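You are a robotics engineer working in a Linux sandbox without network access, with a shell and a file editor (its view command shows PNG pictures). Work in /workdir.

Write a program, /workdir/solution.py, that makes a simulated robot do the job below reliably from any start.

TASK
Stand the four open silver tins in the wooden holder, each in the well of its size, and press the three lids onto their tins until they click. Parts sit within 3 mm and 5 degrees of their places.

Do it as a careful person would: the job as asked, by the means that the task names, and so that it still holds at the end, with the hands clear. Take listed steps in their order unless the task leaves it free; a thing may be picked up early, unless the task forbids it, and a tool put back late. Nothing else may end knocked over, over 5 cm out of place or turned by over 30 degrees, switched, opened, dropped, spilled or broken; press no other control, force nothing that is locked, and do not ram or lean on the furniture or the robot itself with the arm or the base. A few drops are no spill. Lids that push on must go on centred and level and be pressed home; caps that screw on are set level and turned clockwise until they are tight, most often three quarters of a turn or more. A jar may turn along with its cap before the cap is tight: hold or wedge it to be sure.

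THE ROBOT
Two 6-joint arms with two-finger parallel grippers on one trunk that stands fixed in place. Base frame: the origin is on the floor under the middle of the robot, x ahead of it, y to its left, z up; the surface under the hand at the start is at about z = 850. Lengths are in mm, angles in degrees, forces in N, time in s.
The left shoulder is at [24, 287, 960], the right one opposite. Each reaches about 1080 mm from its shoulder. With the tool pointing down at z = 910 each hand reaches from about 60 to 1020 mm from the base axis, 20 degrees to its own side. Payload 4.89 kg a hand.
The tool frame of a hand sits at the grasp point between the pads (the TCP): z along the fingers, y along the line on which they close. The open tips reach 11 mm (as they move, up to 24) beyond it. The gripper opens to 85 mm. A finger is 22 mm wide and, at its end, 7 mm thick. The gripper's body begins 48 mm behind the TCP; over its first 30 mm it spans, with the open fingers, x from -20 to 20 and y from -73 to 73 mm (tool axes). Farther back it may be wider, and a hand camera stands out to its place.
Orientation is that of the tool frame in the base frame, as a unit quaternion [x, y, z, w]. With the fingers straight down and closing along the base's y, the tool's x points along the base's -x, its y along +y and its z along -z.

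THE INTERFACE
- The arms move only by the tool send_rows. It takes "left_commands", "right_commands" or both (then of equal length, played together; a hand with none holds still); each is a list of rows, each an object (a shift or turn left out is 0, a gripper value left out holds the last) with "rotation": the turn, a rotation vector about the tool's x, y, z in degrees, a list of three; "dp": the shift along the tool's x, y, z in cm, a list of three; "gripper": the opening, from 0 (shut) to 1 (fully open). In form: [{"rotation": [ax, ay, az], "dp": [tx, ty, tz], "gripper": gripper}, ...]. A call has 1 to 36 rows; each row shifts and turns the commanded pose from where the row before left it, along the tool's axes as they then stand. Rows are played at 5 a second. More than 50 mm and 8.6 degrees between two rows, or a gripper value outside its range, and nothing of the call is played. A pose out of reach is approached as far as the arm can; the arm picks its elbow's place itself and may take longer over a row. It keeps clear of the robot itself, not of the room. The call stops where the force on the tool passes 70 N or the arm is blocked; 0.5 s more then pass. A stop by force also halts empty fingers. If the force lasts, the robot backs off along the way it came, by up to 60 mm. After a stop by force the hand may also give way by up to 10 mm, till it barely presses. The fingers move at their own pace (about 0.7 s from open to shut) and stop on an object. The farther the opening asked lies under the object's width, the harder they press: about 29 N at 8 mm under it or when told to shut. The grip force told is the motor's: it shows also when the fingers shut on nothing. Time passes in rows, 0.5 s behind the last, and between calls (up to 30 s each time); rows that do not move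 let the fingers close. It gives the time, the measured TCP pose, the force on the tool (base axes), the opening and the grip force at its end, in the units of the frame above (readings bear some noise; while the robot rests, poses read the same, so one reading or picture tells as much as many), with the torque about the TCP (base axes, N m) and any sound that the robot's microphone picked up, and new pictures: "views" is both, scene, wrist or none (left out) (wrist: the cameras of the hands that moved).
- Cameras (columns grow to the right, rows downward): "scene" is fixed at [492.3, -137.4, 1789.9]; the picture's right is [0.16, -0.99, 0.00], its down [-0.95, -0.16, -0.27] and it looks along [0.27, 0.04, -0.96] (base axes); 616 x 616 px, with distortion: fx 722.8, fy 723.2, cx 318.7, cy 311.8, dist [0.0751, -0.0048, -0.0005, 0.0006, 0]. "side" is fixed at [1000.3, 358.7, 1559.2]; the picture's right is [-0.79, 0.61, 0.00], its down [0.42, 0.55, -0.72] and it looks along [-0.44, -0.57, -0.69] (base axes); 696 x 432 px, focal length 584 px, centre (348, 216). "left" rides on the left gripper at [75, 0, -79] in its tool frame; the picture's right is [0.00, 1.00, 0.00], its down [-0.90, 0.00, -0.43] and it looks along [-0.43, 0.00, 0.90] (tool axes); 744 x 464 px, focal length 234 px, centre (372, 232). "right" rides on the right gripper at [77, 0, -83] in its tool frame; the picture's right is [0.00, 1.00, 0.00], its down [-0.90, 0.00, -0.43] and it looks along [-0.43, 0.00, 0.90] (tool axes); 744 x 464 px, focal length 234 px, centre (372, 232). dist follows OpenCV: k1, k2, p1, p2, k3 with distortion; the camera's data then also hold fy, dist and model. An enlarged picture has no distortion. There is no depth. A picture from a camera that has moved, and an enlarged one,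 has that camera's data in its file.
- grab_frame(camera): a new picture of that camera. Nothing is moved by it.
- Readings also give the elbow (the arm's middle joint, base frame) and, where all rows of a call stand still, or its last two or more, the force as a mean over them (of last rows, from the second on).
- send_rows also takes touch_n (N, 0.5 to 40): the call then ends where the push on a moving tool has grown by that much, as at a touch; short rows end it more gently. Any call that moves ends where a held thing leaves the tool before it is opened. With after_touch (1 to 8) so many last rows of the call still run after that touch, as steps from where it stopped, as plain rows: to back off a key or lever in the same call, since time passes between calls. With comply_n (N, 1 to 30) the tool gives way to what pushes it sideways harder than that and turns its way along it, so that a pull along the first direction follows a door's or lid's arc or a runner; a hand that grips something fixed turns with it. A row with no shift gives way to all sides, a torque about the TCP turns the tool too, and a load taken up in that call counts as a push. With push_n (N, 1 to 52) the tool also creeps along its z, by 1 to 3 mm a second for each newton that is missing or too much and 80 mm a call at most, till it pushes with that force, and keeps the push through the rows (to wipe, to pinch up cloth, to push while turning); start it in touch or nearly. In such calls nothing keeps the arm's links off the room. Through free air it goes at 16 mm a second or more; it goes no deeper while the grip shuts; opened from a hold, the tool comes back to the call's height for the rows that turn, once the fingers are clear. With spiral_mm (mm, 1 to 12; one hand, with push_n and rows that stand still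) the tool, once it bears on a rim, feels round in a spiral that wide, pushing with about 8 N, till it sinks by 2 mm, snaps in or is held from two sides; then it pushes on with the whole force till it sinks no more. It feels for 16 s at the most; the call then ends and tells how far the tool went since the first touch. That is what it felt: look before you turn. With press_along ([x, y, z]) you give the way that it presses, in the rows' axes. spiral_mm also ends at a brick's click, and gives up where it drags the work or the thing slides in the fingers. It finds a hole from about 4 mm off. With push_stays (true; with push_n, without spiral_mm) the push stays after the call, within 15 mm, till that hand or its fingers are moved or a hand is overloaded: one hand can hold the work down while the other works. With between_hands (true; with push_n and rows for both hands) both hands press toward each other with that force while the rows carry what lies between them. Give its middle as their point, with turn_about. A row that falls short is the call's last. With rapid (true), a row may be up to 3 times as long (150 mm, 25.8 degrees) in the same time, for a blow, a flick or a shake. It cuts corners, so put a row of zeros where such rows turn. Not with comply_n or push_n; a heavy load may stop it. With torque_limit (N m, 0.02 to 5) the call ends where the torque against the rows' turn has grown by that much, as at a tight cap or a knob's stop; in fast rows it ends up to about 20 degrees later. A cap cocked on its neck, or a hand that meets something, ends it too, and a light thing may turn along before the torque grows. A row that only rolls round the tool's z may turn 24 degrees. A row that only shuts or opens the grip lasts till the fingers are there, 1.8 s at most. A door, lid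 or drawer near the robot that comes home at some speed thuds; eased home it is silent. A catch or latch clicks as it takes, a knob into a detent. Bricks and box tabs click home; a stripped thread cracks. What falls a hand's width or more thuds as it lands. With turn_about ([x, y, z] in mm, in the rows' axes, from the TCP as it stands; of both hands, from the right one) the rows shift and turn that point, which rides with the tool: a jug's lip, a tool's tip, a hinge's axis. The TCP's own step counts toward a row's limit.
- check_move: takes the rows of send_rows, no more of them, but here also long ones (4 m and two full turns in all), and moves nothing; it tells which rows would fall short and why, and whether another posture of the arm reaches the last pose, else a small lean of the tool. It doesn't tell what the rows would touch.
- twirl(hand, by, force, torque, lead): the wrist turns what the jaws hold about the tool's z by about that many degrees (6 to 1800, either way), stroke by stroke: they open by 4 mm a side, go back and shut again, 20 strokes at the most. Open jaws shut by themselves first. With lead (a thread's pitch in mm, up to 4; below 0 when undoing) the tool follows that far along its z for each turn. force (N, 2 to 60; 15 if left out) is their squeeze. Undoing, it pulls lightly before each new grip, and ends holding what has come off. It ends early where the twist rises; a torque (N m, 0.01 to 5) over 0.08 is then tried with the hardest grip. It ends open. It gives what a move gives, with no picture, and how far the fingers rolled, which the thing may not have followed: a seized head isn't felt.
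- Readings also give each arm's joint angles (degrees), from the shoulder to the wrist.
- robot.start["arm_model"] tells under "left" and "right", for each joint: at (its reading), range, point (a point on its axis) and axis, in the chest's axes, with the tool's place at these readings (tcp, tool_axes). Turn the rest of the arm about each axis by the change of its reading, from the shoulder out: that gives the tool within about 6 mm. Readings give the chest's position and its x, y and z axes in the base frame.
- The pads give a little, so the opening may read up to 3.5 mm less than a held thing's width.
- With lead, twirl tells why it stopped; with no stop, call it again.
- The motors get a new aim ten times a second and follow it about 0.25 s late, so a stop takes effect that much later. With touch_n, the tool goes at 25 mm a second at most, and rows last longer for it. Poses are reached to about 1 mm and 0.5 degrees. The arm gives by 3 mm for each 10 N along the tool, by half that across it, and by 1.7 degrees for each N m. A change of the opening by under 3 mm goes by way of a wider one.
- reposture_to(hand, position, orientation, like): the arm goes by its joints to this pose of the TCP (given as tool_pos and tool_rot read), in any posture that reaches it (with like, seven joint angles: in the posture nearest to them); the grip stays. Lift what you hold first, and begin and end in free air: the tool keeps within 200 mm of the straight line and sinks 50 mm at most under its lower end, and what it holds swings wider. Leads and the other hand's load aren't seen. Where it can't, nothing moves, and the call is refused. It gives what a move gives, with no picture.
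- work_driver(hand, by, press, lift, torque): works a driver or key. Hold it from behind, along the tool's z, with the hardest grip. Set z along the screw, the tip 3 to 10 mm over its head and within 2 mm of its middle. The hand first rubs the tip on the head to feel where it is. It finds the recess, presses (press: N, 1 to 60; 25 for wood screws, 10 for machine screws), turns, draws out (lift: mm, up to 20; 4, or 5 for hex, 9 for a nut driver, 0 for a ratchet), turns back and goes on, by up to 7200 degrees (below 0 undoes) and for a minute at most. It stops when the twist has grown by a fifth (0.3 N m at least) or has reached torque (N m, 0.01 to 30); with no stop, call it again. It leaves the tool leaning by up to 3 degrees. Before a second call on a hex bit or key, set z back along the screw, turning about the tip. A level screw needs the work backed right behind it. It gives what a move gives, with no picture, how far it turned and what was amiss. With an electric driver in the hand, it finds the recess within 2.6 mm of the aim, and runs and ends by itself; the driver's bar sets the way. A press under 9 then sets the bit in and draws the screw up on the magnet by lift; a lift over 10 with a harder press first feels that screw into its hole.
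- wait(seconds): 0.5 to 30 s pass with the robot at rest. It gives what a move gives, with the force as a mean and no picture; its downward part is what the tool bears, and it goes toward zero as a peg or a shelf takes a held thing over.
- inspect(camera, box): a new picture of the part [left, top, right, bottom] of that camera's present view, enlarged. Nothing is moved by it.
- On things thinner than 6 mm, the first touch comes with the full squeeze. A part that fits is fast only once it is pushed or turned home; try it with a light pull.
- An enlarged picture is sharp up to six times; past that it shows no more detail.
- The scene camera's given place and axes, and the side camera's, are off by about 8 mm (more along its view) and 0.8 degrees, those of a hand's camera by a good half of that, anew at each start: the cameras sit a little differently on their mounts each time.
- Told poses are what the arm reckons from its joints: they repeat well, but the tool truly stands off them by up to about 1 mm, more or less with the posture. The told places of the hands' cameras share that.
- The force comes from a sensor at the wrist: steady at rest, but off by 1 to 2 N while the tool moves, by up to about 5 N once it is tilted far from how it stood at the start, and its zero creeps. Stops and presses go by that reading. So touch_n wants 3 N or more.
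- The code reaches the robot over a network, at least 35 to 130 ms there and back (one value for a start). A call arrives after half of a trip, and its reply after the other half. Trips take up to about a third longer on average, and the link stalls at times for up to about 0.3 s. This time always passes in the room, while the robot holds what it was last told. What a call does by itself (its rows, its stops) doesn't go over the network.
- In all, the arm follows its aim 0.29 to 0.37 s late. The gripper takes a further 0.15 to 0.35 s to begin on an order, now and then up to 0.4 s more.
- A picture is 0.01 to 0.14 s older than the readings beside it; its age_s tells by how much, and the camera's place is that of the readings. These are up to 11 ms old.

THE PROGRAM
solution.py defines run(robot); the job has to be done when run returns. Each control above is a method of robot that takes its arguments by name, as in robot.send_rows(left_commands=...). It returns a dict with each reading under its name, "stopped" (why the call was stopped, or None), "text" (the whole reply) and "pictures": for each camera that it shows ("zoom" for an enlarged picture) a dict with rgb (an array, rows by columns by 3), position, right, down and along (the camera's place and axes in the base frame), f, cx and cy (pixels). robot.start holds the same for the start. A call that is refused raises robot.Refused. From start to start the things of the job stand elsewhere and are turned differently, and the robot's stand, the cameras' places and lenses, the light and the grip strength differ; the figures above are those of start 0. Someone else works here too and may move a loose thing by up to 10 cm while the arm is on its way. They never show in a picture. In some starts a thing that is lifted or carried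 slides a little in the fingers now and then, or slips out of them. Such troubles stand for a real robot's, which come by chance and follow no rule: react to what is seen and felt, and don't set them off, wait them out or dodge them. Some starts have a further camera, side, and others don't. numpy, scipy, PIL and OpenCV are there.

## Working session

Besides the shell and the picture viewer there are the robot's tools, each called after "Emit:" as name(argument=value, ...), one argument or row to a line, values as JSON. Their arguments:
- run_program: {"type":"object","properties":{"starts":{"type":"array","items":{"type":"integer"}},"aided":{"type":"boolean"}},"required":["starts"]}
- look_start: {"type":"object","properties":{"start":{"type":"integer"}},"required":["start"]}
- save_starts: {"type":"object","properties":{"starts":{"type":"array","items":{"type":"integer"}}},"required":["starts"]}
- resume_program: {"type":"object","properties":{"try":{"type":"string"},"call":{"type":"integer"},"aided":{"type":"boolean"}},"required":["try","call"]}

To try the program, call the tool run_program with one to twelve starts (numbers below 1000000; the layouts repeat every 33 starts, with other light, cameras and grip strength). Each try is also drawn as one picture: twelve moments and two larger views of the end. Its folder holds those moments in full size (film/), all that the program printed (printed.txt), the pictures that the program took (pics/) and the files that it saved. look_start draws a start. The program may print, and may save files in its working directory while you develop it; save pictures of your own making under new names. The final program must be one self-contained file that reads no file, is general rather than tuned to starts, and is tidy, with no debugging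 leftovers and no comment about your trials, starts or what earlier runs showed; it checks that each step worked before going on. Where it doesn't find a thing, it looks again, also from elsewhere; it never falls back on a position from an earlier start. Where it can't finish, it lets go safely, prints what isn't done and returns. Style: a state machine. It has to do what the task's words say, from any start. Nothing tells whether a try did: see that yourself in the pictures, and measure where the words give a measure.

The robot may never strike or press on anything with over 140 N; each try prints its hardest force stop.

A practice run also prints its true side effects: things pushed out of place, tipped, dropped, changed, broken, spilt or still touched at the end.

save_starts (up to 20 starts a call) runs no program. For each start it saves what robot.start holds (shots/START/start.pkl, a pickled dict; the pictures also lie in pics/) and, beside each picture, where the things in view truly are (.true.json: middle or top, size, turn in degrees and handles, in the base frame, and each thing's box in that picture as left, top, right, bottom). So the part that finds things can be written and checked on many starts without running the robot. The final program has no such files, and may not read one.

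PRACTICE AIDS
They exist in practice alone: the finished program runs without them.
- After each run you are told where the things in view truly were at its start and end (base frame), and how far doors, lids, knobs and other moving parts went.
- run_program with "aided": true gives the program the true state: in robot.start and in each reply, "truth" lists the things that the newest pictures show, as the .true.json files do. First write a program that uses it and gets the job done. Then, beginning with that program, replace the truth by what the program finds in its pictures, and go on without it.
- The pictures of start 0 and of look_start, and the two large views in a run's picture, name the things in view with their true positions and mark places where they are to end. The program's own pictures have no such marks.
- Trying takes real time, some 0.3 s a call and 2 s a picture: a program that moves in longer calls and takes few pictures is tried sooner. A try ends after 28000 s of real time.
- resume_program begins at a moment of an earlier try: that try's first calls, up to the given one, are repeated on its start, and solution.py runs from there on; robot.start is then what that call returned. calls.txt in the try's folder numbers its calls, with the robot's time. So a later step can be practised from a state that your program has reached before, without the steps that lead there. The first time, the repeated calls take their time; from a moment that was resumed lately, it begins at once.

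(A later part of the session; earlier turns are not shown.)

```bash
cd /workdir && cat src/b_things.py src/c_arm.py
```

```text
def resting_heights(kind, place, holder):
    """The heights at which the underside of a level part can rest at a place."""
    if not holder or np.abs((place - holder.centre) @ turn(UP, holder.yaw))[:2].max() > HOLDER_HALF:
        return [TABLE_Z, BOARD_Z]
    heights = [HOLDER_Z]
    for size, tin in TINS.items():
        miss = flat_distance(place, holder.well(size))
        if miss < tin.radius - kind.radius + 6:
            heights.append(WELL_FLOOR_Z)
        if miss < tin.radius and kind.is_lid:
            heights.append(WELL_FLOOR_Z + tin.height + (LID_RISE - kind.height if size == kind.size else 0.0))
    return heights


def level_parts(views, disc, holder):
    """What a level disc could be, each with its misfit: any tin or lid, either way up."""
    mouth = openness(views, disc)
    doubt = min(6.0, max(0.0, (0.88 - disc.coverage) / 0.07) ** 2)
    for kind, way_up in product(KINDS, (1, -1)):
        tops = np.add(resting_heights(kind, disc.centre, holder), kind.height)
        top = tops[np.abs(tops - disc.centre[2]).argmin()]
        face = np.mean([view.onto(disc.centre, top) for view in views], axis=0)
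        part = Part(kind, face - UP * kind.height / 2, UP * way_up)
        part.misfit = (doubt + ((disc.radius - part.face_radius) / 0.6) ** 2 + ((top - disc.centre[2]) / 3.0) ** 2
                       + np.clip(1 - mouth if part.opens_upward else 1 + mouth, 0, 3) ** 2 + 2.0 * (way_up < 0))
        yield part


def pinpoint(part, view):
    """A level part that is expected within a few mm, as a near view shows it; None if it isn't there."""
    face = part.centre + UP * part.kind.height / 2
    disc = fit_disc([view], face, part.face_radius, (5.0, 2.0, 1.0))
    if not disc or disc.share < 0.5 or abs(disc.radius - part.face_radius) > 1.0:
        return None
    is_other_way_up = openness([view], disc) * (1 if part.opens_upward else -1) < -1.5
    return replace(part, centre=part.centre + disc.centre - face, axis=-part.axis if is_other_way_up else part.axis)


def surface(kind, centres, axes):
    """For each pose of a part, points on it with their normals, areas, and whether they lie in its opening."""
    ring = circle(UP, 20)
    points = [ring * kind.radius + UP * kind.height * z for z in (-0.375, -0.125, 0.125, 0.375)]
    normals, areas = [ring] * 4, [np.pi * kind.radius * kind.height / 40] * 4
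    for end in (1, -1):
        points += [ring * kind.radius * math.sqrt(share) + UP * end * kind.height / 2 for share in (0.17, 0.5, 0.83)]
        normals += [np.tile(UP * end, (20, 1))] * 3
        areas += [np.pi * kind.radius ** 2 / 60] * 3
    points, normals = np.vstack(points), np.vstack(normals)
    frames = np.stack([*square_to(axes), axes], 1)
    opening = normals[:, 2] == (-1 if kind.is_lid else 1)
    return centres[:, None] + points @ frames, normals @ frames, np.repeat(areas, 20), opening


def opening_shade(views, part):
    """Positive if the end that should be open looks dark, negative if it looks bright, 0 if it is out of sight."""
    outward = -part.axis if part.kind.is_lid else part.axis
    ring = circle(outward, 12) * part.kind.radius
    points = part.centre + outward * part.kind.height / 2 + np.vstack([0.3 * ring, 0.6 * ring])
    darkness = np.array([np.nanmedian(view.light) - np.median(view.sample(view.light, points)) for view in views])
    facing = np.array([max(0.0, unit(view.origin - part.centre) @ outward - 0.15) for view in views])
    return float(np.nansum(facing * (darkness - OPENING_SHADE + 0.3 * outward[2])))


def fit_tipped(views, kind, place):
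    """Find the pose of a part that isn't level. Its walls are mirrors: they look silver where they
    reflect the ceiling and like wood where they reflect the table."""
    grid = Grid(place[:2] - 90, place[:2] + 90, 1.0)
    shares = [silver_share(view, grid, place[2]) for view in views]
    maps = [np.clip(np.minimum(share, (2.6 - share) / 0.6), 0.0, 1.0) for share in shares]

    def likeness(centres, axes):
        points, normals, areas, opening = surface(kind, centres, axes)
        total = -10 * np.maximum(0.0, TABLE_Z - 1 - points[..., 2].min(1)) ** 2
        for view, silver in zip(views, maps):
            sight = unit(points - view.origin)
            facing = np.maximum(0.0, -np.sum(sight * normals, -1))
            skyward = np.clip((sight[..., 2] + 2 * facing * normals[..., 2] + 0.3) / 0.5, 0, 1)
            expected = np.maximum(0.25 + 0.7 * skyward, 0.7 * opening)
            seen = silver[grid.cells(view.onto(points, place[2]))]
            total += np.nansum(areas * facing * expected * (2 * seen - expected), axis=1)
        return total

    random = np.random.default_rng(1)
    centres, axes = place + random.normal(0, 4, (1500, 3)), unit(random.normal(size=(1500, 3)))
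    for spread in (1.0, 0.8, 0.6, 0.45, 0.3, 0.2, 0.15, 0.1):
        best = np.argsort(-likeness(centres, axes))[:50].repeat(10)
        centres = centres[best] + random.normal(0, 2.5 * spread, (500, 3))
        axes = unit(axes[best] + random.normal(0, 0.2 * spread, (500, 3))) * random.choice([1, 1, 1, -1], (500, 1))
    scores = likeness(centres, axes)
    centre, axis, explicable = centres[scores.argmax()], axes[scores.argmax()], 1.0
    for view, silver in zip(views, maps):
        around = np.linalg.norm(grid.points(place[2]) - view.onto(centre, place[2]), axis=-1) < kind.radius + 20
        explicable += np.nansum(silver[around & (silver > 0.3)] ** 2) * unit(view.origin - place)[2]
    ways = [Part(kind, centre, sign * axis, 1 - scores.max() / explicable) for sign in (1, -1)]
    return max(ways, key=lambda part: opening_shade(views, part))


def holder_outline(view, holder):
    """Points on the holder's silhouette, with their outward directions. A side in sight ends at the table."""
    along = np.linspace(-0.85, 0.85, 18)[:, None] * HOLDER_HALF
    points, outward = [], []
    for side in range(4):
        normal, tangent = heading(holder.yaw + 90 * side), heading(holder.yaw + 90 * side + 90)
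        middle = holder.centre + normal * HOLDER_HALF
        if (view.origin - middle) @ normal > 0:
            middle[2] = TABLE_Z
        points.append(middle + along * tangent)
        outward.append(np.tile(normal, (len(along), 1)))
    return np.vstack(points), np.vstack(outward)


def well_contrast(views, holder):
    """How well the wells' rims show where this pose of the holder has them."""
    outward, contrast = circle(UP, 48), []
    for size, tin in TINS.items():
        radii = tin.radius + WELL_PLAY + np.linspace(-2.5, 2.5, 6)
        points = holder.well(size) + outward[:, None] * radii[None, :, None]
        contrast += [np.ptp(view.sample(view.light, points), axis=1) for view in views]
    return float(np.nanmean(contrast))


def orange_squares(views):
    """The squares of the holder's size that are more orange than the table, by one measure or another."""
    tints = np.array([view.sample(view.tint, WORK_AREA.points(HOLDER_Z)) for view in views])
    for limit in (-0.13, -0.08, -0.19, -0.03, -0.25):
        mask = cv2.morphologyEx((tints < limit).all(0).astype(np.uint8), cv2.MORPH_CLOSE, disc_kernel(3))
        mask = cv2.morphologyEx(mask, cv2.MORPH_OPEN, disc_kernel(5))
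        for contour in cv2.findContours(mask, cv2.RETR_EXTERNAL, cv2.CHAIN_APPROX_NONE)[0]:
            (column, row), sides, angle = cv2.minAreaRect(contour)
            if np.abs(np.array(sides) * WORK_AREA.step - 2 * HOLDER_HALF).max() < 14:
                yield Holder(np.array([*(WORK_AREA.low + np.array([row, column]) * WORK_AREA.step), HOLDER_Z]), -angle)


def find_holder(views):
    return next(filter(None, (fit_holder(views, square, (8.0, 3.0)) for square in orange_squares(views))), None)


def fit_holder(views, holder, spans):
    """Refine the holder's pose on its silhouette against the table, and turn it by quarters till the wells
    match; None if they don't. What the views leave open stays as given."""
    for span in spans:
        found, outward, in_sight = [], [], 0
        for view in views:
            points, normals = holder_outline(view, holder)
            edge, seen, good = view.edges(-view.tint, points, normals, span, 0.012)
            found.append(edge[good])
            outward.append(normals[good])
            in_sight += seen.sum()
        found, outward = np.vstack(found), np.vstack(outward)

        def misses(change):
            normals = outward @ turn(UP, change[2]).T
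            return np.append(np.sum((found - holder.centre - [*change[:2], 0.0]) * normals, axis=1) - HOLDER_HALF,
                             0.3 * change)

        fit = least_squares(misses, np.zeros(3), loss="cauchy", f_scale=0.2 + 0.1 * span)
        holder = Holder(holder.centre + [*fit.x[:2], 0.0], holder.yaw + fit.x[2])
    if np.sum(np.abs(fit.fun[:-3]) < 1.5) < max(16, 0.5 * in_sight):
        return None
    turns = [replace(holder, yaw=wrap(holder.yaw + 90 * k)) for k in range(4)]
    contrasts = np.array([well_contrast(views, turned) for turned in turns])
    return turns[contrasts.argmax()] if contrasts.max() > max(0.2, 1.3 * np.sort(contrasts)[-2]) else None


def find_bowls(views):
    """The middles of the glass bowls, found by the thin dark line of their rims."""
    points = WORK_AREA.points(BOWL_Z)
    size = int(BOWL_RADIUS / WORK_AREA.step) + 2
    offsets = np.hypot(*np.mgrid[-size:size + 1, -size:size + 1]) * WORK_AREA.step
    ring = (np.abs(offsets - BOWL_RADIUS) < WORK_AREA.step / 2).astype(np.float32)
    lines, seen = [], []
    for view in views:
        light = view.sample(view.light, points)
        dark = cv2.morphologyEx(np.nan_to_num(light).astype(np.float32), cv2.MORPH_BLACKHAT, disc_kernel(5))
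        lines.append(cv2.dilate(((dark > 0.25) & np.isfinite(light)).astype(np.float32), disc_kernel(3)))
        seen.append(np.isfinite(light).astype(np.float32))
    hits, in_sight = (cv2.filter2D(np.mean(maps, axis=0), -1, ring / ring.sum()) for maps in (lines, seen))
    share, bowls = hits / np.maximum(in_sight, 0.4), []
    while share.max() > 0.75:
        bowls.append(points[np.unravel_index(share.argmax(), share.shape)])
        share[np.linalg.norm(points - bowls[-1], axis=-1) < 1.5 * BOWL_RADIUS] = 0
    return bowls


def ground_heights(views, bodies):
    """A height map of what lies about besides these bodies: bare table, flat things such as the board,
    and the red magnet. It is NaN where no view shows it."""
    def wherever_seen(tests, samples):
        return ((tests | np.isnan(samples)).all(0) & ~np.isnan(samples).all(0)).astype(np.uint8)

    knobs = np.array([view.sample(view.tint, WORK_AREA.points(MAGNET_Z - 8)) for view in views])
    red = cv2.dilate(cv2.morphologyEx(wherever_seen(knobs < -0.6, knobs), cv2.MORPH_OPEN, disc_kernel(5)), disc_kernel(7))
    views = deepcopy(views)
    for body, view in product(bodies, views):
        view.hide(body.outline(4.0))
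    tints = np.array([view.sample(view.tint, WORK_AREA.points(BOARD_Z)) for view in views])
    lights = np.array([view.sample(view.light, WORK_AREA.points(BOARD_Z)) for view in views])
    covered = cv2.medianBlur(wherever_seen((np.abs(tints) > 0.1) | (lights < np.nanmedian(lights) - 0.9), tints), 3)
    return np.select([red > 0, np.isnan(tints + knobs).all(0), covered > 0], [MAGNET_Z, np.nan, BOARD_Z], TABLE_Z)


def study_part(views, wanted, others, place):
    """Which part lies at a place, and how; None if it is none of these. In doubt it is the wanted one."""
    parts = [fit_tipped(views, kind, place) for kind in (wanted, *others)]
    part = min(parts, key=lambda part: part.misfit - 0.06 * (part.kind == wanted))
    return part if part.misfit < TIPPED_MISFIT else None


# ---------------------------------------------------------------------------------------------
# The arms
# ---------------------------------------------------------------------------------------------

FULL_OPENING = 85.0
PAD_HALF = 11.0
ARM_SPAN, WRIST_OFFSET, WRIST_LINK, HAND_LENGTH = 806.0, 127.0, 100.0, 242.0
CAMERA_AT = np.array([76.7, 0.0, -83.0])
CAMERA_AXES = np.array([[0.0, 1.0, 0.0], [-0.9031, 0.0, -0.4295], [-0.4295, 0.0, 0.9031]]).T

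# Edges of one fully open finger in the tool frame: two ends, and the direction off the finger.
FINGER_EDGES = np.array([[[9.3, 44.0, 10.1], [9.3, 48.5, 10.1], [0, 0, 1]],
                         [[-11.6, 43.2, 5.0], [-11.6, 43.2, -22.0], [0, -1, 0]],
                         [[6.0, 43.2, 11.75], [-6.0, 43.2, 11.75], [0, -1, 0]],
                         [[11.0, 49.56, 6.5], [11.0, 49.56, 2.0], [0, 1, 0]]])


class Setback(Exception):
    """A step didn't go as planned."""


@dataclass(frozen=True)
class Pose:
    """A hand's pose. At yaw 0 the camera is on the robot's side; a positive lean points the fingers away from it."""
    position: np.ndarray
    yaw: float = 0.0
    lean: float = 0.0

    @cached_property
    def rotation(self):
        return turn(UP, self.yaw) @ turn([0, 1, 0], -self.lean) @ np.diag([-1.0, 1.0, -1.0])

    def place(self, points):
        return self.position + points @ self.rotation.T

    def shifted(self, shift):
        return replace(self, position=self.position + shift)

    def raised(self, height):
        return self.shifted(UP * height)

    def toward(self, other, share):
        return Pose(self.position + (other.position - self.position) * share,
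                    self.yaw + (other.yaw - self.yaw) * share, self.lean + (other.lean - self.lean) * share)

    def bringing(self, point, target):
        """The pose, turned like this one, that has a point of the tool frame at the target."""
        return replace(self, position=target - self.rotation @ point)


def tip_depth(opening):
    """How far the fingertips reach beyond the TCP."""
    return float(np.interp(opening, [0, 15, 28, 36, 45, 57, 70, 85], [24.1, 24.6, 24.1, 23.2, 22, 19.8, 16.4, 11]))


def finger_blocks(opening, tip):
    """Pads, their backings and the linkages, as blocks of points in the tool frame."""
    for side in (1, -1):
        inner = side * opening / 2
        yield lattice(np.linspace(-PAD_HALF, PAD_HALF, 5), inner + side * np.array([0, 3.5, 7]), [tip, tip - 35])
        yield lattice([-9, 0, 9], inner + side * np.array([7, 14]), [tip - 8, tip - 20, tip - 35])
        yield lattice([-20, 0, 20], inner + side * np.array([5, 18, 31]), [tip - 35, -48])


def hand_points(opening, tip):
    """Points on the outside of the whole hand, in the tool frame."""
    body = lattice([-20, 0, 20], np.linspace(-60, 60, 9), [-48, -65])
    wrist = lattice([-42, 0, 42], np.linspace(-45, 45, 7), [-80, -110, -140])
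    camera = CAMERA_AT + lattice([-24, -8, 8, 24], [-24, 0, 24], [4, -26]) @ CAMERA_AXES.T
    return np.vstack([*finger_blocks(opening, tip), body, wrist, camera])


def fingertip_pixels(grey):
    """The ends of the two dark fingers that reach up into the picture from its sides."""
    dark = cv2.morphologyEx((grey < 0.62 * np.median(grey[:150])).astype(np.uint8), cv2.MORPH_OPEN, np.ones((9, 9)))
    labels, (height, width), tips = cv2.connectedComponents(dark)[1], grey.shape, []
    for columns in (np.arange(width // 3), width - 1 - np.arange(width // 3)):
        at_border = np.bincount(labels[height // 3:height * 3 // 4, columns[:width // 8]].ravel(), minlength=2)
        finger = labels[:, columns] == 1 + at_border[1:].argmax()
        wide = np.flatnonzero(finger.sum(1) > 20)
        if not len(wide):
            raise Setback("the fingers don't show in the picture")
        tips.append([columns[finger[wide[0]:wide[0] + 3].any(0)].mean(), wide[0]])
    return np.array(tips)


def calibrate_camera(picture):
    """The camera's true place and axes in the tool frame, from a picture of the open fingers."""
    view = View(picture, CAMERA_AT, CAMERA_AXES)
    grey = np.exp(view.light) - 8.0
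    edges = np.concatenate([FINGER_EDGES * [1, -1, 1], FINGER_EDGES])
    tips = fingertip_pixels(grey)

    def mount(change):
        view.origin = CAMERA_AT + change[:3]
        view.axes = CAMERA_AXES @ Rotation.from_rotvec(np.radians(change[3:])).as_matrix()

    def tip_misses(shift):
        mount(np.append(shift, np.zeros(3)))
        return (view.pixels(edges[[0, 4], :2].mean(1)) - tips).ravel()

    def edge_misses(change, traces):
        mount(change)
        misses = [change[3:] / 0.45]
        for (first, last), trace in zip(view.pixels(edges[:, :2]), traces):
            misses.append((trace - first) @ unit((last - first)[::-1] * [1, -1]) / 0.6)
        return np.concatenate(misses)

    change = np.append(least_squares(tip_misses, np.zeros(3)).x, np.zeros(3))
    for span in (2.5, 1.2):
        mount(change)
        traces = []
        for first, last, outward in edges:
            found, _, good = view.edges(-grey, np.linspace(first, last, 16), np.tile(outward, (16, 1)), span, 10.0)
            traces.append(view.pixels(found[good]))
        fit = least_squares(edge_misses, change, args=(traces,), loss="soft_l1")
        change = fit.x
    if len(fit.fun) < 70 or np.median(np.abs(fit.fun)) > 1.5 or np.linalg.norm(change[:3]) > 35:
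        raise Setback("the fingers' edges don't fit")
    mount(change)
    return view.origin, view.axes, float(np.median(view.tint[:150]))


class Arm:
    """One arm with its hand and camera. Moves are reckoned from the measured pose."""

    def __init__(self, robot, name):
        self.robot, self.name = robot, name
        self.side = 1 if name == "left" else -1
        self.base = np.add(robot.start["chest position"], robot.start["arm_model"][name]["point"][0])
        self.lens = robot.start["pictures"][name]
        self.camera_at, self.camera_axes, self.table_tint = CAMERA_AT, CAMERA_AXES, None
        self.held = None            # the part in the fingers, in the tool frame
        self.clicked = False
        self.read(robot.start)

    def read(self, reply):
        self.position = np.array(reply[f"{self.name}_tool_pos"], float)
        self.rotation = Rotation.from_quat(reply[f"{self.name}_tool_rot"]).as_matrix()
        self.width = float(reply[f"{self.name}_width"])
        self.clicked |= "snap" in str(reply.get("heard"))

    @property
    def pose(self):
        yaw, fingers = wrap(bearing(self.rotation[:, 1]) - 90), self.rotation[:, 2]
        return Pose(self.position, yaw, math.degrees(math.atan2(fingers @ heading(yaw), -fingers[2])))

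    @property
    def load(self):
        return self.held.moved(self.rotation, self.position)

    def above(self, pose):
        return self.position[2] - pose.position[2]

    def azimuth(self, point):
        """The direction in which the arm stretches when its wrist is over a point."""
        span = max(flat_distance(point, self.base), WRIST_OFFSET)
        return bearing(point - self.base) + self.side * math.degrees(math.asin(WRIST_OFFSET / span))

    def reaches(self, pose):
        wrist = pose.place(-UP * HAND_LENGTH)
        azimuth = self.azimuth(wrist)
        joint = wrist - WRIST_LINK * unit(np.cross(pose.rotation[:, 2], heading(azimuth + 90))) - self.base
        return 250 < math.hypot(joint @ heading(azimuth), joint[2]) < ARM_SPAN and abs(pose.yaw - azimuth) < 150

    def send(self, rows, **settings):
        """Play rows; returns whether they were stopped early."""
        reply = self.robot.send_rows(**{f"{self.name}_commands": rows}, **settings)
        self.read(reply)
        if self.held and self.width < 2 * self.held.kind.radius - 5:
            self.held = None
            raise Setback("it slipped out of the fingers")
        return bool(reply["stopped"])

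    def rows_to(self, target, step):
        start, position, rotation, rows = self.pose, self.position, self.rotation, []
        swing = math.hypot(target.yaw - start.yaw, target.lean - start.lean)
        count = min(34, math.ceil(max(np.linalg.norm(target.position - position) / step, swing / 7.5, 1)))
        for k in range(count):
            pose = start.toward(target, (k + 1) / count)
            rows.append({"dp": (rotation.T @ (pose.position - position) / 10).tolist(),
                         "rotation": np.degrees(Rotation.from_matrix(rotation.T @ pose.rotation).as_rotvec()).tolist()})
            position, rotation = pose.position, pose.rotation
        return rows

    def move(self, target, step=45.0, opening=None):
        rows = self.rows_to(target, step) + [{"dp": [0, 0, 0]}] * 2
        if opening is not None:
            rows[0]["gripper"] = min(1.0, opening / FULL_OPENING)
        if self.send(rows) and np.linalg.norm(self.position - target.position) > 12:
            raise Setback(f"the {self.name} arm was stopped on its way")

    def feel(self, target, step, force=4.0):
        """Move slowly, and stop at a touch; returns whether there was one."""
        return self.send(self.rows_to(target, step) + [{"dp": [0, 0, 0]}], touch_n=force)

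    def work_in(self):
        """Feel round for the opening below, and push the held part down into it."""
        self.send([{"dp": [0, 0, 0]}] * 3, push_n=8, spiral_mm=4, press_along=(self.rotation.T @ -UP).tolist())

    def grip(self, opening):
        self.held = None
        self.send([{"gripper": min(1.0, opening / FULL_OPENING)}] * 2)

    def take(self, part, grasp):
        """From above the grasp, feel down to it and shut the fingers on the part."""
        self.move(grasp.raised(2 * part.half_height + 8), step=15)
        self.feel(grasp, step=3)
        if self.above(grasp) > 2.0:
            raise Setback("the fingers met something on the way down")
        self.grip(0)
        if abs(self.width + 0.8 - 2 * part.kind.radius) > 2.0:
            raise Setback(f"the fingers hold something {self.width:.0f} mm wide")
        self.held = part.moved(self.rotation.T, -self.rotation.T @ self.position)
        self.held.centre[1] = 0.0

    def picture(self, point, half_width):
        """An enlarged picture around a point of the tool frame; the half width is in pixels."""
        size = np.array(self.lens["rgb"].shape[1::-1])
        local = (point - self.camera_at) @ self.camera_axes
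        half = np.clip(half_width, size[0] / 12, size[0] / 2) * size / size[0]
        middle = np.clip(size / 2 + self.lens["f"] * local[:2] / local[2], half, size - half)
        box = np.round([*(middle - half), *(middle + half)]).astype(int).tolist()
        return self.robot.inspect(camera=self.name, box=box)["pictures"]["zoom"]

    def calibrate(self):
        self.camera_at, self.camera_axes, self.table_tint = calibrate_camera(self.picture(-8 * UP, 150))

    def look(self, target, extent):
        """A view that shows this far to each side of the target, with the fingers blanked."""
        point = self.rotation.T @ (target - self.position)
        picture = self.picture(point, self.lens["f"] * extent / np.linalg.norm(point - self.camera_at))
        view = View(picture, self.position + self.rotation @ self.camera_at, self.rotation @ self.camera_axes,
                    self.table_tint)
        for block in finger_blocks(self.width, tip_depth(self.width) + 0.5):
            view.hide(self.position + (block * [1.1, 1.0, 1.0]) @ self.rotation.T)
        return view

    def rim_patterns(self, shifts, tilts):
        """Picture the held part. For each tilt and shift that it may have undergone in the fingers,
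        give the pattern of edges across where its rim would then be."""
        held, patterns = self.held, []
        view = self.look(self.load.top, held.kind.radius + 25)
        layer = 4 * view.tint if held.kind.is_lid else view.light
        radii = held.kind.radius + np.linspace(-4.5, 0.5, 15)
        band = held.top - held.centre + circle(held.axis, 60)[:, None] * radii[None, :, None]
        for tilt in tilts:
            points = held.centre + np.array(shifts)[:, None, None] + band @ turn([0, 1, 0], tilt).T
            slopes = np.diff(view.sample(layer, self.position + points @ self.rotation.T), axis=-1)
            patterns.append(np.tanh(np.nan_to_num(slopes) / 0.15).reshape(len(shifts), -1))
        return unit(np.array(patterns) + 1e-9)
```

```bash
cd /workdir && cat src/d_plan.py
```

```text
# ---------------------------------------------------------------------------------------------
# What is known of the table, and planning on it
# ---------------------------------------------------------------------------------------------

UNKNOWN_MISFIT = 12.0       # a sighting that fits worse than this isn't taken for a part
TRAVEL_Z = BOWL_Z + 8.0     # nothing travels lower than this
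HOVER = 45.0
FREE_TABLE = np.array([560.0, 0.0, TABLE_Z])
YAWS = np.arange(-110.0, 111.0, 10.0)


@dataclass
class Sighting:
    """Something silver, and the parts that it could be. It has none if it isn't a level disc."""
    place: np.ndarray
    options: list = field(default_factory=list)
    views: list = field(default_factory=list)
    tipped_misfits: dict = field(default_factory=dict)

    def misfit_tipped(self, kind):
        if kind not in self.tipped_misfits:
            self.tipped_misfits[kind] = fit_tipped(self.views, kind, self.place).misfit if self.views else math.inf
        return self.tipped_misfits[kind]

    def as_kind(self, kind):
        return min((part for part in self.options if part.kind == kind), key=lambda part: part.misfit, default=None)


class Obstacles:
    """A height map, widened by several margins."""
    WEIGHTS = {2: 30.0, 4: 6.0, 8: 2.0, 14: 0.5}

    def __init__(self, heights):
        self.heights = heights.astype(np.float32)
        self.widened = {margin: cv2.dilate(self.heights, disc_kernel(int(2 * margin / WORK_AREA.step) + 1))
                        for margin in self.WEIGHTS}

    def crowding(self, points):
        """A cost for coming near to things; infinite for running deep into one."""
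        cells = WORK_AREA.cells(points)
        if (self.heights[cells] - points[:, 2]).max() > 11:
            return math.inf
        return sum(weight * math.sqrt(np.clip(self.widened[margin][cells] + 1 - points[:, 2], 0, 4).sum() / 8)
                   for margin, weight in self.WEIGHTS.items())

    def lift(self, points):
        """How much higher the points have to be to travel safely."""
        return float((np.maximum(self.widened[14][WORK_AREA.cells(points)] + 10, TRAVEL_Z) - points[:, 2]).max())

    def free_spot(self):
        room = cv2.distanceTransform((self.heights <= TABLE_Z).astype(np.uint8), cv2.DIST_L2, 5) * WORK_AREA.step
        points = WORK_AREA.points(TABLE_Z)
        worth = np.minimum(room, 100) - 0.3 * np.linalg.norm(points - FREE_TABLE, axis=-1)
        worth[points[..., 0] < FREE_TABLE[0] - 50] = -np.inf
        return points[np.unravel_index(worth.argmax(), worth.shape)]


class Scene:
    def __init__(self):
        self.holder, self.bowls, self.sightings = None, [], []
        self.ground = np.full(WORK_AREA.shape, np.nan)

    def update(self, views):
        """Replace what was known of the area that a pair of views shows."""
        def in_sight(place):
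            return all(view.sees(place + circle(UP, 8) * 32).all() for view in views)

        self.holder = find_holder(views) or self.holder
        discs, others = silver_things(*views)
        fresh = [Sighting(disc.centre, list(level_parts(views, disc, self.holder)), views) for disc in discs]
        fresh += [Sighting(place, [], views) for place in others]
        kept = [old for old in self.sightings if not in_sight(old.place)]
        self.sightings = kept + [new for new in fresh if all(flat_distance(new.place, old.place) > 15 for old in kept)]
        bowls = find_bowls(views)
        self.bowls = bowls + [old for old in self.bowls if all(flat_distance(old, new) > 110 for new in bowls)]
        heights = ground_heights(views, [self.body(sighting) for sighting in self.sightings])
        self.ground = np.where(np.isnan(heights), self.ground, heights)

    @staticmethod
    def body(sighting):
        guess = Part(TINS["small"], sighting.place)
        return min(sighting.options, key=lambda part: part.misfit, default=guess)

    def note(self, part):
        self.forget(part.centre)
        self.sightings.append(Sighting(part.centre, [replace(part, misfit=0.0)]))

    def forget(self, place):
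        self.sightings = [old for old in self.sightings if flat_distance(old.place, place) > 20]

    def parts(self):
        """The likeliest way to share out the sightings among the tins and lids."""
        table = [[sighting.as_kind(kind) for sighting in self.sightings] for kind in KINDS]
        costs = np.array([[min(part.misfit if part else math.inf, UNKNOWN_MISFIT) for part in row] for row in table])
        return {KINDS[k]: table[k][s] for k, s in zip(*linear_sum_assignment(costs)) if costs[k, s] < UNKNOWN_MISFIT}

    def leads(self, kind):
        """The places where a part may be, the likeliest first: where it was recognised, then where it may lie tipped."""
        parts = self.parts()
        if kind in parts:
            yield parts[kind].centre
        unexplained = [sighting for sighting in self.sightings
                       if all(flat_distance(sighting.place, part.centre) > 12 for part in parts.values())]
        for sighting in sorted(unexplained, key=lambda sighting: sighting.misfit_tipped(kind)):
            if sighting.misfit_tipped(kind) < TIPPED_MISFIT:
                yield sighting.place

    def obstacles(self, without=None):
        """Everything that is known to stand about, but for the thing at one place. What hasn't been seen is tall."""
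        gap, nearest = distance_transform_edt(np.isnan(self.ground), return_indices=True)
        heights = np.where(gap * WORK_AREA.step < 45, self.ground[tuple(nearest)], BOWL_Z)
        bodies = [bowl + circle(UP, 24) * (BOWL_RADIUS + 3) for bowl in self.bowls]
        bodies += [self.holder.corners()] if self.holder else []
        bodies += [self.body(sighting).outline() for sighting in self.sightings
                   if without is None or flat_distance(sighting.place, without) > 15]
        for body in bodies:
            heights = np.where(WORK_AREA.mask(body), np.maximum(heights, body[:, 2].max()), heights)
        return Obstacles(np.nan_to_num(heights, nan=BOWL_Z))


class Route(Enum):
    TO_GOAL = auto()
    TO_TABLE = auto()       # turned on the way, or brought where it is easier to take
    TO_OTHER_HAND = auto()  # turned over in the air


@dataclass
class Plan:
    """How to take a part, where to bring it, and how to let go of it."""
    arm: Arm
    grasp: Pose
    release: Pose
    opening: float
    route: Route
    cost: float


def choose_hold(kind, tilt, stands):
    """Where the part's middle is to lie in the tool frame, and how long the pads' contact with it is then.

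    The tilt is that of its axis against the fingers. Each stand is a lean of the hand with the height of the
    part's middle above the ground there, which the pads' corners have to clear."""
    middles = lattice(np.arange(-8, 8.5), [0], np.arange(-10, 12, 0.5))
    for lean, height in stands:
        up = Pose(UP, 0, lean).rotation.T @ UP
        middles = middles[height - middles @ up - PAD_HALF * abs(up[0]) >= 2.0]
    if not len(middles):
        return None, 0.0
    axis = np.array([math.sin(math.radians(tilt)), 0, -math.cos(math.radians(tilt))])
    line = middles[:, None] + np.linspace(-0.5, 0.5, 31)[:, None] * kind.height * axis
    contact = np.clip(np.minimum(PAD_HALF - np.abs(line[..., 0]), -line[..., 2]) / 4, 0, 1).mean(1) * kind.height
    best = (np.minimum(contact, 14) - 0.1 * np.abs(middles[:, 0]) + 0.05 * middles[:, 2]).argmax()
    return middles[best] + UP * tip_depth(2 * kind.radius), float(contact[best])


def best_pose(arm, hold, centre, yaws, lean, hand, obstacles):
    """The yaw with the most room at which the arm can have its hold at this centre, with its cost."""
    choices = [(math.inf, None)]
    for yaw in yaws:
        pose = Pose(centre, yaw, lean).bringing(hold, centre)
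        if arm.reaches(pose) and arm.reaches(pose.raised(HOVER)):
            choices.append((obstacles.crowding(pose.place(hand)) + 0.015 * abs(yaw - arm.azimuth(centre)), pose))
    return min(choices, key=lambda choice: choice[0])


def ways_to_move(part, is_on_free_table):
    """The ways to move a part: the route, its tilt in the hand's plane before and after, the hand's leans
    and yaws when taking it, and a cost."""
    if part.is_level:
        tilt, slight = (0.0 if part.axis[2] > 0 else 180.0), np.arange(0, 25, 2)
        yield (Route.TO_OTHER_HAND, tilt, tilt, [-50], YAWS, 0.0) if tilt else (Route.TO_GOAL, tilt, tilt, slight, YAWS, 0.0)
        if not is_on_free_table:
            yield Route.TO_TABLE, tilt, tilt, slight, YAWS, 35.0
        return
    for tilt, yaw in (part.tilt, wrap(bearing(part.axis) + 180)), (-part.tilt, bearing(part.axis)):
        for end, cost in (max(0.0, part.tilt - 90), 0.0), (90.0, 40.0), (180.0, 30.0):
            swing = tilt - math.copysign(end, tilt)
            leans = np.arange(max(-50, swing - 50), min(42, swing + 42) + 1, 6)
            if abs(yaw) <= 125 and not 15 < end < 90:
                yield Route.TO_TABLE, tilt, tilt - swing, leans, [yaw], cost


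def plan_move(arms, part, goal, obstacles):
    """The best plan that brings a part to its goal or, failing that, into a better state for that."""
    kind, spot, plans = part.kind, obstacles.free_spot(), []
    opening = 2 * kind.radius + (10 if part.is_level else 16)
    hand = hand_points(opening, tip_depth(2 * kind.radius))
    in_well = abs(part.centre[2] - part.half_height - WELL_FLOOR_Z) < 1
    above_ground = part.centre[2] - HOLDER_Z if in_well else part.half_height
    for route, tilt, end_tilt, leans, yaws, cost in ways_to_move(part, flat_distance(part.centre, spot) < 70):
        resting, swing = Part(kind, spot, turn([0, 1, 0], end_tilt) @ UP).half_height, tilt - end_tilt
        end, above_end = (goal, goal[2] - HOLDER_Z) if route is Route.TO_GOAL else (spot + UP * resting, resting)
        for lean in leans:
            hold, contact = choose_hold(kind, tilt - lean, [(lean, above_ground), (lean - swing, above_end)])
            leaning = (lean ** 2 + (lean - swing) ** 2) / (60 if part.is_level and lean > 0 else 600)
            for arm in arms if contact > 2.0 else []:
                grasp_cost, grasp = best_pose(arm, hold, part.centre, yaws, lean, hand, obstacles)
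                release_cost, release = best_pose(arm, hold, end, YAWS, lean - swing, hand, obstacles)
                total = cost + grasp_cost + release_cost + leaning + max(0, 5 - contact)
                if total < math.inf:
                    plans.append(Plan(arm, grasp, release, opening, route, total))
    return min(plans, key=lambda plan: plan.cost, default=None)


def vantage(arm, target, distance, swing=0.0, sideways=0.0):
    """The most upright pose that points the fingers at a target from this far off, or None."""
    yaw = float(np.clip(arm.azimuth(target), -35, 35)) + swing
    poses = (Pose(target, yaw, lean).bringing(np.array([0, sideways, distance]), target) for lean in range(0, 40, 2))
    return next(filter(arm.reaches, poses), None)
```

```bash
cd /workdir && cat src/e_job.py
```

```text
# ---------------------------------------------------------------------------------------------
# The job
# ---------------------------------------------------------------------------------------------

SURVEY_PLACES = [(790, -190), (790, 130), (560, 0)]
SEARCH_PLACES = SURVEY_PLACES + [(640, -330), (640, 330), (900, -280), (900, 0), (900, 280)]
MOST_TRIES = 10             # for each part
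STUCK = 4.5                 # a part that stays this far above its place hasn't found the opening


class State(Enum):
    CALIBRATE = auto()
    SURVEY = auto()
    CHOOSE = auto()
    LOCATE = auto()
    STUDY = auto()
    SEARCH = auto()
    PICK = auto()
    TURN_OVER = auto()
    SET_DOWN = auto()
    SEAT = auto()
    CAP = auto()
    PRESS = auto()
    VERIFY = auto()
    INSPECT = auto()
    RECOVER = auto()
    FINISH = auto()
    DONE = auto()


class Job:
    """The state machine: each state is the method of its name, and returns the next state."""

    def __init__(self, robot):
        self.robot = robot
        self.arms = [Arm(robot, "right"), Arm(robot, "left")]
        self.arm = self.arms[0]             # the one at work; the other is parked
        self.scene = Scene()
        self.done, self.tries = set(), Counter()
        self.kind = self.part = self.plan = None
        self.last_seen = dict.fromkeys(KINDS, FREE_TABLE)
        self.visited, self.unsearched = [], []      # places, in this try to find the part
        self.rim_pattern = None             # of the held part, as it looked when it was taken

    def run(self):
        state, setbacks_in_a_row = State.CALIBRATE, 0
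        while state is not State.DONE:
            try:
                state, setbacks_in_a_row = getattr(self, state.name.lower())(), 0
            except (Setback, self.robot.Refused) as setback:
                print(f"{state.name.lower()} ({self.kind or 'setting up'}): {setback}")
                setbacks_in_a_row += 1
                state = {4: State.FINISH, 5: State.DONE}.get(setbacks_in_a_row, State.RECOVER)
        undone = [str(kind) for kind in KINDS if kind not in self.done]
        print(f"Not in place: {', '.join(undone)}." if undone else "All four tins stand in their wells, and the lids are on.")

    # States ----------------------------------------------------------------------------------

    def calibrate(self):
        for arm in self.arms:
            for y in (250, 130, 370, 190):
                arm.move(Pose(np.array([440.0, arm.side * y, TABLE_Z + 120])), opening=FULL_OPENING)
                with suppress(Setback):
                    arm.calibrate()
                    break
            arm.move(self.parking(arm))
        if any(arm.table_tint is None for arm in self.arms):
            print("A hand camera can't be calibrated.")
            return State.FINISH
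        return State.SURVEY

    def survey(self):
        """Look over the table, and on till the holder has been seen."""
        earlier = self.scene.holder
        for count, place in enumerate(SEARCH_PLACES):
            if count < len(SURVEY_PLACES) or self.scene.holder is earlier:
                self.scan(np.array([*place, BOARD_Z]), 240)
        if self.scene.holder is earlier:
            print("The holder can't be found.")
            return State.FINISH
        return State.CHOOSE

    def choose(self):
        """All tins come before the lids; a part that gave trouble waits till the others had their turn."""
        waiting = [kind for kind in KINDS if kind not in self.done and self.tries[kind] < MOST_TRIES
                   and (not kind.is_lid or TINS[kind.size] in self.done)]
        if not waiting:
            return State.INSPECT
        self.kind = min(waiting, key=lambda kind: (kind.is_lid, self.tries[kind] // 3))
        self.visited, self.unsearched = [], [self.last_seen[self.kind][:2], *SEARCH_PLACES]
        self.tries[self.kind] += 1
        return State.LOCATE

    def locate(self):
        """Take a fresh, near look at the next place where the part may be."""
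        place = next((lead for lead in self.scene.leads(self.kind)
                      if all(flat_distance(lead, old) > 20 for old in self.visited)), None)
        if place is None:
            return State.SEARCH
        self.visited.append(place)
        self.scan(place, 140)
        self.part = self.scene.parts().get(self.kind)
        if self.part and flat_distance(self.part.centre, place) < 40:
            return State.VERIFY if self.is_home(self.part) else State.PICK
        near = [lead for lead in self.scene.leads(self.kind) if flat_distance(lead, place) < 25]
        self.visited += near[:1]
        return State.STUDY if near else State.LOCATE

    def study(self):
        """Look from several sides at the place just visited, where a part seems to lie tipped."""
        place, views = self.visited[-1], []
        for pose in filter(None, (vantage(self.arm, place, 85, swing) for swing in (-65, 0, 65))):
            self.travel(pose, opening=FULL_OPENING)
            views.append(self.arm.look(place, 75))
        missing = set(KINDS) - self.done - set(self.scene.parts()) - {self.kind}
        self.part = study_part(views, self.kind, missing, place)
        if self.part:
            self.scene.note(self.part)
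        return State.PICK if self.part and self.part.kind == self.kind else State.LOCATE

    def search(self):
        if not self.unsearched:
            self.tries[self.kind] += MOST_TRIES // 2
            raise Setback("it can't be found")
        self.scan(np.array([*self.unsearched.pop(0), BOARD_Z]), 220)
        return State.LOCATE

    def pick(self):
        part, kind = self.part, self.kind
        self.last_seen[kind] = part.centre
        self.plan = plan = plan_move(self.arms, part, self.goal(), self.scene.obstacles(without=part.centre))
        if not plan:
            raise Setback("no hand can get at it")
        arm, grasp = self.use(plan.arm), plan.grasp
        self.travel(grasp.raised(HOVER), opening=plan.opening)
        if part.is_level:
            seen = self.find_again(part, arm.look(part.centre + UP * part.half_height, kind.radius + 35))
            if seen.opens_upward != part.opens_upward:
                self.part = seen
                self.tries[kind] += 1
                return State.PICK if self.tries[kind] < MOST_TRIES else State.CHOOSE
            grasp, part = grasp.shifted(seen.centre - part.centre), seen
        arm.take(part, grasp)
        self.scene.forget(part.centre)
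        if plan.route is not Route.TO_GOAL:
            return State.SET_DOWN if plan.route is Route.TO_TABLE else State.TURN_OVER
        self.rim_pattern = arm.rim_patterns([np.zeros(3)], [0.0])[0, 0]
        return State.CAP if kind.is_lid else State.SEAT

    def turn_over(self):
        """Swing the held part upright in the air, where the other hand takes it from above."""
        giver, taker = sorted(self.arms, key=lambda arm: arm is not self.arm)
        meeting = FREE_TABLE + [0, 150 * taker.side, 350]       # nearer to the giver, its wrist can't bend so far
        aside = Pose(meeting + [60, 300 * giver.side, -20], 38.0 * taker.side, self.plan.grasp.lean)
        grasp = Pose(meeting, -52.0 * taker.side).bringing(UP * (tip_depth(giver.width) - 3), meeting)
        self.travel(aside)
        try:
            giver.move(replace(aside, lean=aside.lean + 180).bringing(giver.held.centre, meeting), step=30)
            taker.move(taker.pose.raised(HOVER - taker.above(grasp)))
            taker.move(grasp.raised(HOVER), opening=giver.width + 16)
            part = pinpoint(giver.load, taker.look(meeting, self.kind.radius + 35)) or giver.load
            taker.take(part, grasp.shifted(part.centre - meeting))
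            giver.grip(giver.width + 12)
            self.arm, self.plan.release = taker, replace(grasp, yaw=0.0)
        finally:
            if not taker.held:
                taker.grip(taker.width + 12)
            taker.move(taker.pose.raised(HOVER), step=15)
            giver.move(aside if giver.held else replace(aside, lean=0.0), step=30)
            idle = taker if self.arm is giver else giver
            idle.move(self.parking(idle))
        return State.SET_DOWN

    def set_down(self):
        """Put the held part on the free table, turned as planned, to take it anew from there."""
        arm, release = self.arm, self.plan.release
        load = arm.held.moved(release.rotation, release.position)
        release = release.bringing(arm.held.centre, self.scene.obstacles().free_spot() + UP * load.half_height)
        self.travel(release.raised(HOVER))
        arm.move(release.raised(10), step=15)
        if not arm.feel(release.raised(-14), step=1.5):
            raise Setback("the table isn't felt")
        self.let_go()
        return State.SURVEY if self.plan.route is Route.TO_GOAL else State.CHOOSE

    def seat(self):
        arm, kind = self.arm, self.kind
        self.travel(self.plan.release.raised(HOVER))
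        self.check_grip()
        view = arm.look(self.scene.holder.centre, 190)
        view.hide(arm.load.outline(2.0))
        holder = fit_holder([view], self.scene.holder, (6.0, 2.5))
        if not holder:
            raise Setback("the holder isn't where it was")
        self.scene.holder = holder
        if self.insert(self.goal(), 8) > STUCK:
            raise Setback("it doesn't go into its well")
        self.let_go()
        return State.VERIFY

    def cap(self):
        arm, tin = self.arm, TINS[self.kind.size]
        self.travel(self.plan.release.raised(HOVER))
        self.check_grip()
        view = arm.look(self.goal(), tin.radius + 35)
        view.hide(arm.load.outline(1.0))
        below = self.find_again(Part(tin, self.goal(tin)), view)
        if self.insert(below.centre + self.goal() - self.goal(tin), 14) > STUCK and not arm.clicked:
            raise Setback("it doesn't go onto its tin")
        self.let_go()
        return State.VERIFY

    def press(self):
        """Press the middle of a lid that is on its tin with the shut fingertips."""
        arm = self.arm
        pose = vantage(arm, self.part.top, tip_depth(0) + HOVER)
        pose = pose.bringing(np.array([PAD_HALF if pose.lean else 0.0, 0.0, tip_depth(0)]), self.part.top)
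        self.travel(pose.raised(HOVER), opening=0)
        arm.move(pose.raised(8), step=15)
        arm.feel(pose.raised(-24), step=1, force=30)
        proud = arm.above(pose)
        arm.move(pose.raised(HOVER), step=15)
        if abs(proud) > (3.0 if arm.clicked else 1.5):
            raise Setback("it isn't pressed home")
        self.done.add(self.kind)
        return State.CHOOSE

    def verify(self):
        """See that the part stands level at its goal."""
        goal = Part(self.kind, self.goal())
        self.travel(vantage(self.arm, goal.top, 70), opening=FULL_OPENING)
        self.part = self.find_again(goal, self.arm.look(goal.top, self.kind.radius + 35))
        self.scene.note(self.part)
        if not self.is_home(self.part):
            raise Setback("it isn't at its place")
        if self.kind.is_lid:
            return State.PRESS
        self.done.add(self.kind)
        return State.CHOOSE

    def inspect(self):
        """A last look at the holder; whatever is no longer in its place is taken up again."""
        self.scan(self.scene.holder.centre, 130)
        parts = self.scene.parts()
        uppermost = [kind for kind in self.done if kind.is_lid or LIDS.get(kind.size) not in self.done]
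        astray = {kind for kind in uppermost if kind not in parts or not self.is_home(parts[kind])}
        self.done -= astray
        return State.CHOOSE if astray else State.FINISH

    def recover(self):
        """Get clear after a setback; put down what is held, or else look where the part has got to."""
        arm = self.arm
        if not self.scene.holder:
            return State.FINISH
        if arm.held:
            arm.move(arm.pose.raised(20), step=10)
            self.plan.release = replace(self.plan.release, yaw=0.0)
            return State.SET_DOWN
        self.rise(opening=max(arm.width + 8, 20))
        self.scan(np.array([*arm.pose.place(UP * 20)[:2], BOARD_Z]), 200)
        return State.CHOOSE

    def finish(self):
        if self.arm.held:
            self.arm.feel(self.arm.pose.raised(TABLE_Z - self.arm.load.centre[2]), step=3)
            self.let_go()
        self.rise()
        self.arm.move(self.parking(self.arm))
        return State.DONE

    # Helpers ---------------------------------------------------------------------------------

    def goal(self, kind=None):
        """Where a part's middle is to end."""
        kind = kind or self.kind
        top = WELL_FLOOR_Z + TINS[kind.size].height + (LID_RISE if kind.is_lid else 0.0)
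        return np.array([*self.scene.holder.well(kind.size)[:2], top - kind.height / 2])

    def is_home(self, part):
        miss = part.centre - self.goal(part.kind)
        return part.tilt < 5 and np.linalg.norm(miss[:2]) < 4.5 and abs(miss[2]) < 3

    @staticmethod
    def parking(arm):
        return Pose(np.array([420.0, arm.side * 430.0, TABLE_Z + 250]))

    def nearest_arm(self, place):
        return min(self.arms, key=lambda arm: flat_distance(arm.base, place) - (60 if arm is self.arm else 0))

    def use(self, arm):
        if arm is not self.arm:
            self.travel(self.parking(self.arm))
            self.arm = arm
        return arm

    def travel(self, target, opening=None):
        """Go to a pose, high enough over everything on the way."""
        arm, start, obstacles = self.arm, self.arm.pose, self.scene.obstacles()
        if not target:
            raise Setback("the place is out of reach")
        width = max(arm.width, opening or 0)
        body = hand_points(width, tip_depth(min(arm.width, FULL_OPENING if opening is None else opening)))
        body = np.vstack([body, arm.held.outline()]) if arm.held else body
        way = [start.toward(target, share) for share in np.linspace(0, 1, 40)]
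        level = max(pose.position[2] + obstacles.lift(pose.place(body)) for pose in way)
        step = 30 if arm.held else 45
        if level > start.position[2] + 1:
            arm.move(start.raised(level - start.position[2]), step=20)
        if level > target.position[2] + 3:
            arm.move(target.raised(level - target.position[2]), step, opening)
        arm.move(target, step, opening)

    def rise(self, opening=None):
        if self.arm.position[2] < TRAVEL_Z + 15:
            if opening:
                self.arm.grip(opening)
            self.arm.move(self.arm.pose.raised(HOVER), step=15)

    def let_go(self):
        part = self.arm.load
        self.last_seen[part.kind] = part.centre
        self.scene.note(part)
        self.arm.grip(self.arm.width + 9)
        self.arm.move(self.arm.pose.raised(HOVER), step=15)

    def scan(self, place, distance):
        """Look at a place from two sides, and bring the scene up to date there."""
        arm, views = self.use(self.nearest_arm(place)), []
        poses = [vantage(arm, place, distance, sideways=sideways) for sideways in (-42, 42)]
        for pose in poses:
            self.travel(pose, opening=FULL_OPENING)
            views.append(arm.look(place, 0.9 * (distance + 100)))
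        self.scene.update(views)
        self.last_seen.update({kind: part.centre for kind, part in self.scene.parts().items()})

    @staticmethod
    def find_again(part, view):
        seen = pinpoint(part, view)
        if not seen:
            raise Setback(f"the {part.kind} isn't where it was expected")
        return seen

    def check_grip(self):
        """See whether the part has slid in the fingers since it was taken, and follow it if so."""
        steps, tilts = np.arange(-8, 8.5, 0.5), np.array([0.0, -6.0, 6.0, -12.0, 12.0])
        shifts = lattice(steps, [0], steps)
        likeness = self.arm.rim_patterns(shifts, tilts) @ self.rim_pattern
        doubts = np.linalg.norm(shifts @ self.arm.rotation.T * [0.035, 0.035, 0.012], axis=1)     # it mostly sinks
        likeness -= doubts + 0.012 * np.abs(tilts)[:, None]
        tilt, shift = np.unravel_index(likeness.argmax(), likeness.shape)
        if tilts[tilt] or likeness.max() < 0.25:
            raise Setback("it has turned in the fingers")
        self.arm.held.centre += shifts[shift]

    def insert(self, centre, force):
        """Lower the held part till its middle is at this centre; returns by how much it stays above."""
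        arm = self.arm
        home, arm.clicked = self.plan.release.bringing(arm.held.centre, centre), False
        arm.move(home.raised(16), step=15)
        arm.move(home.raised(12), step=2)
        arm.feel(home.raised(-4), step=1)
        if arm.above(home) > STUCK:         # a firmer push lets it slide in over the rounded edge
            arm.feel(arm.pose.raised(-12), step=1, force=9)
        if arm.above(home) > STUCK:
            arm.work_in()
        needs_push = arm.above(home) > 0.5 or (self.kind.is_lid and not arm.clicked)
        if needs_push and arm.above(home) < STUCK:
            arm.feel(arm.pose.raised(-10), step=1, force=force)
        return arm.above(home)


def run(robot):
    Job(robot).run()
```

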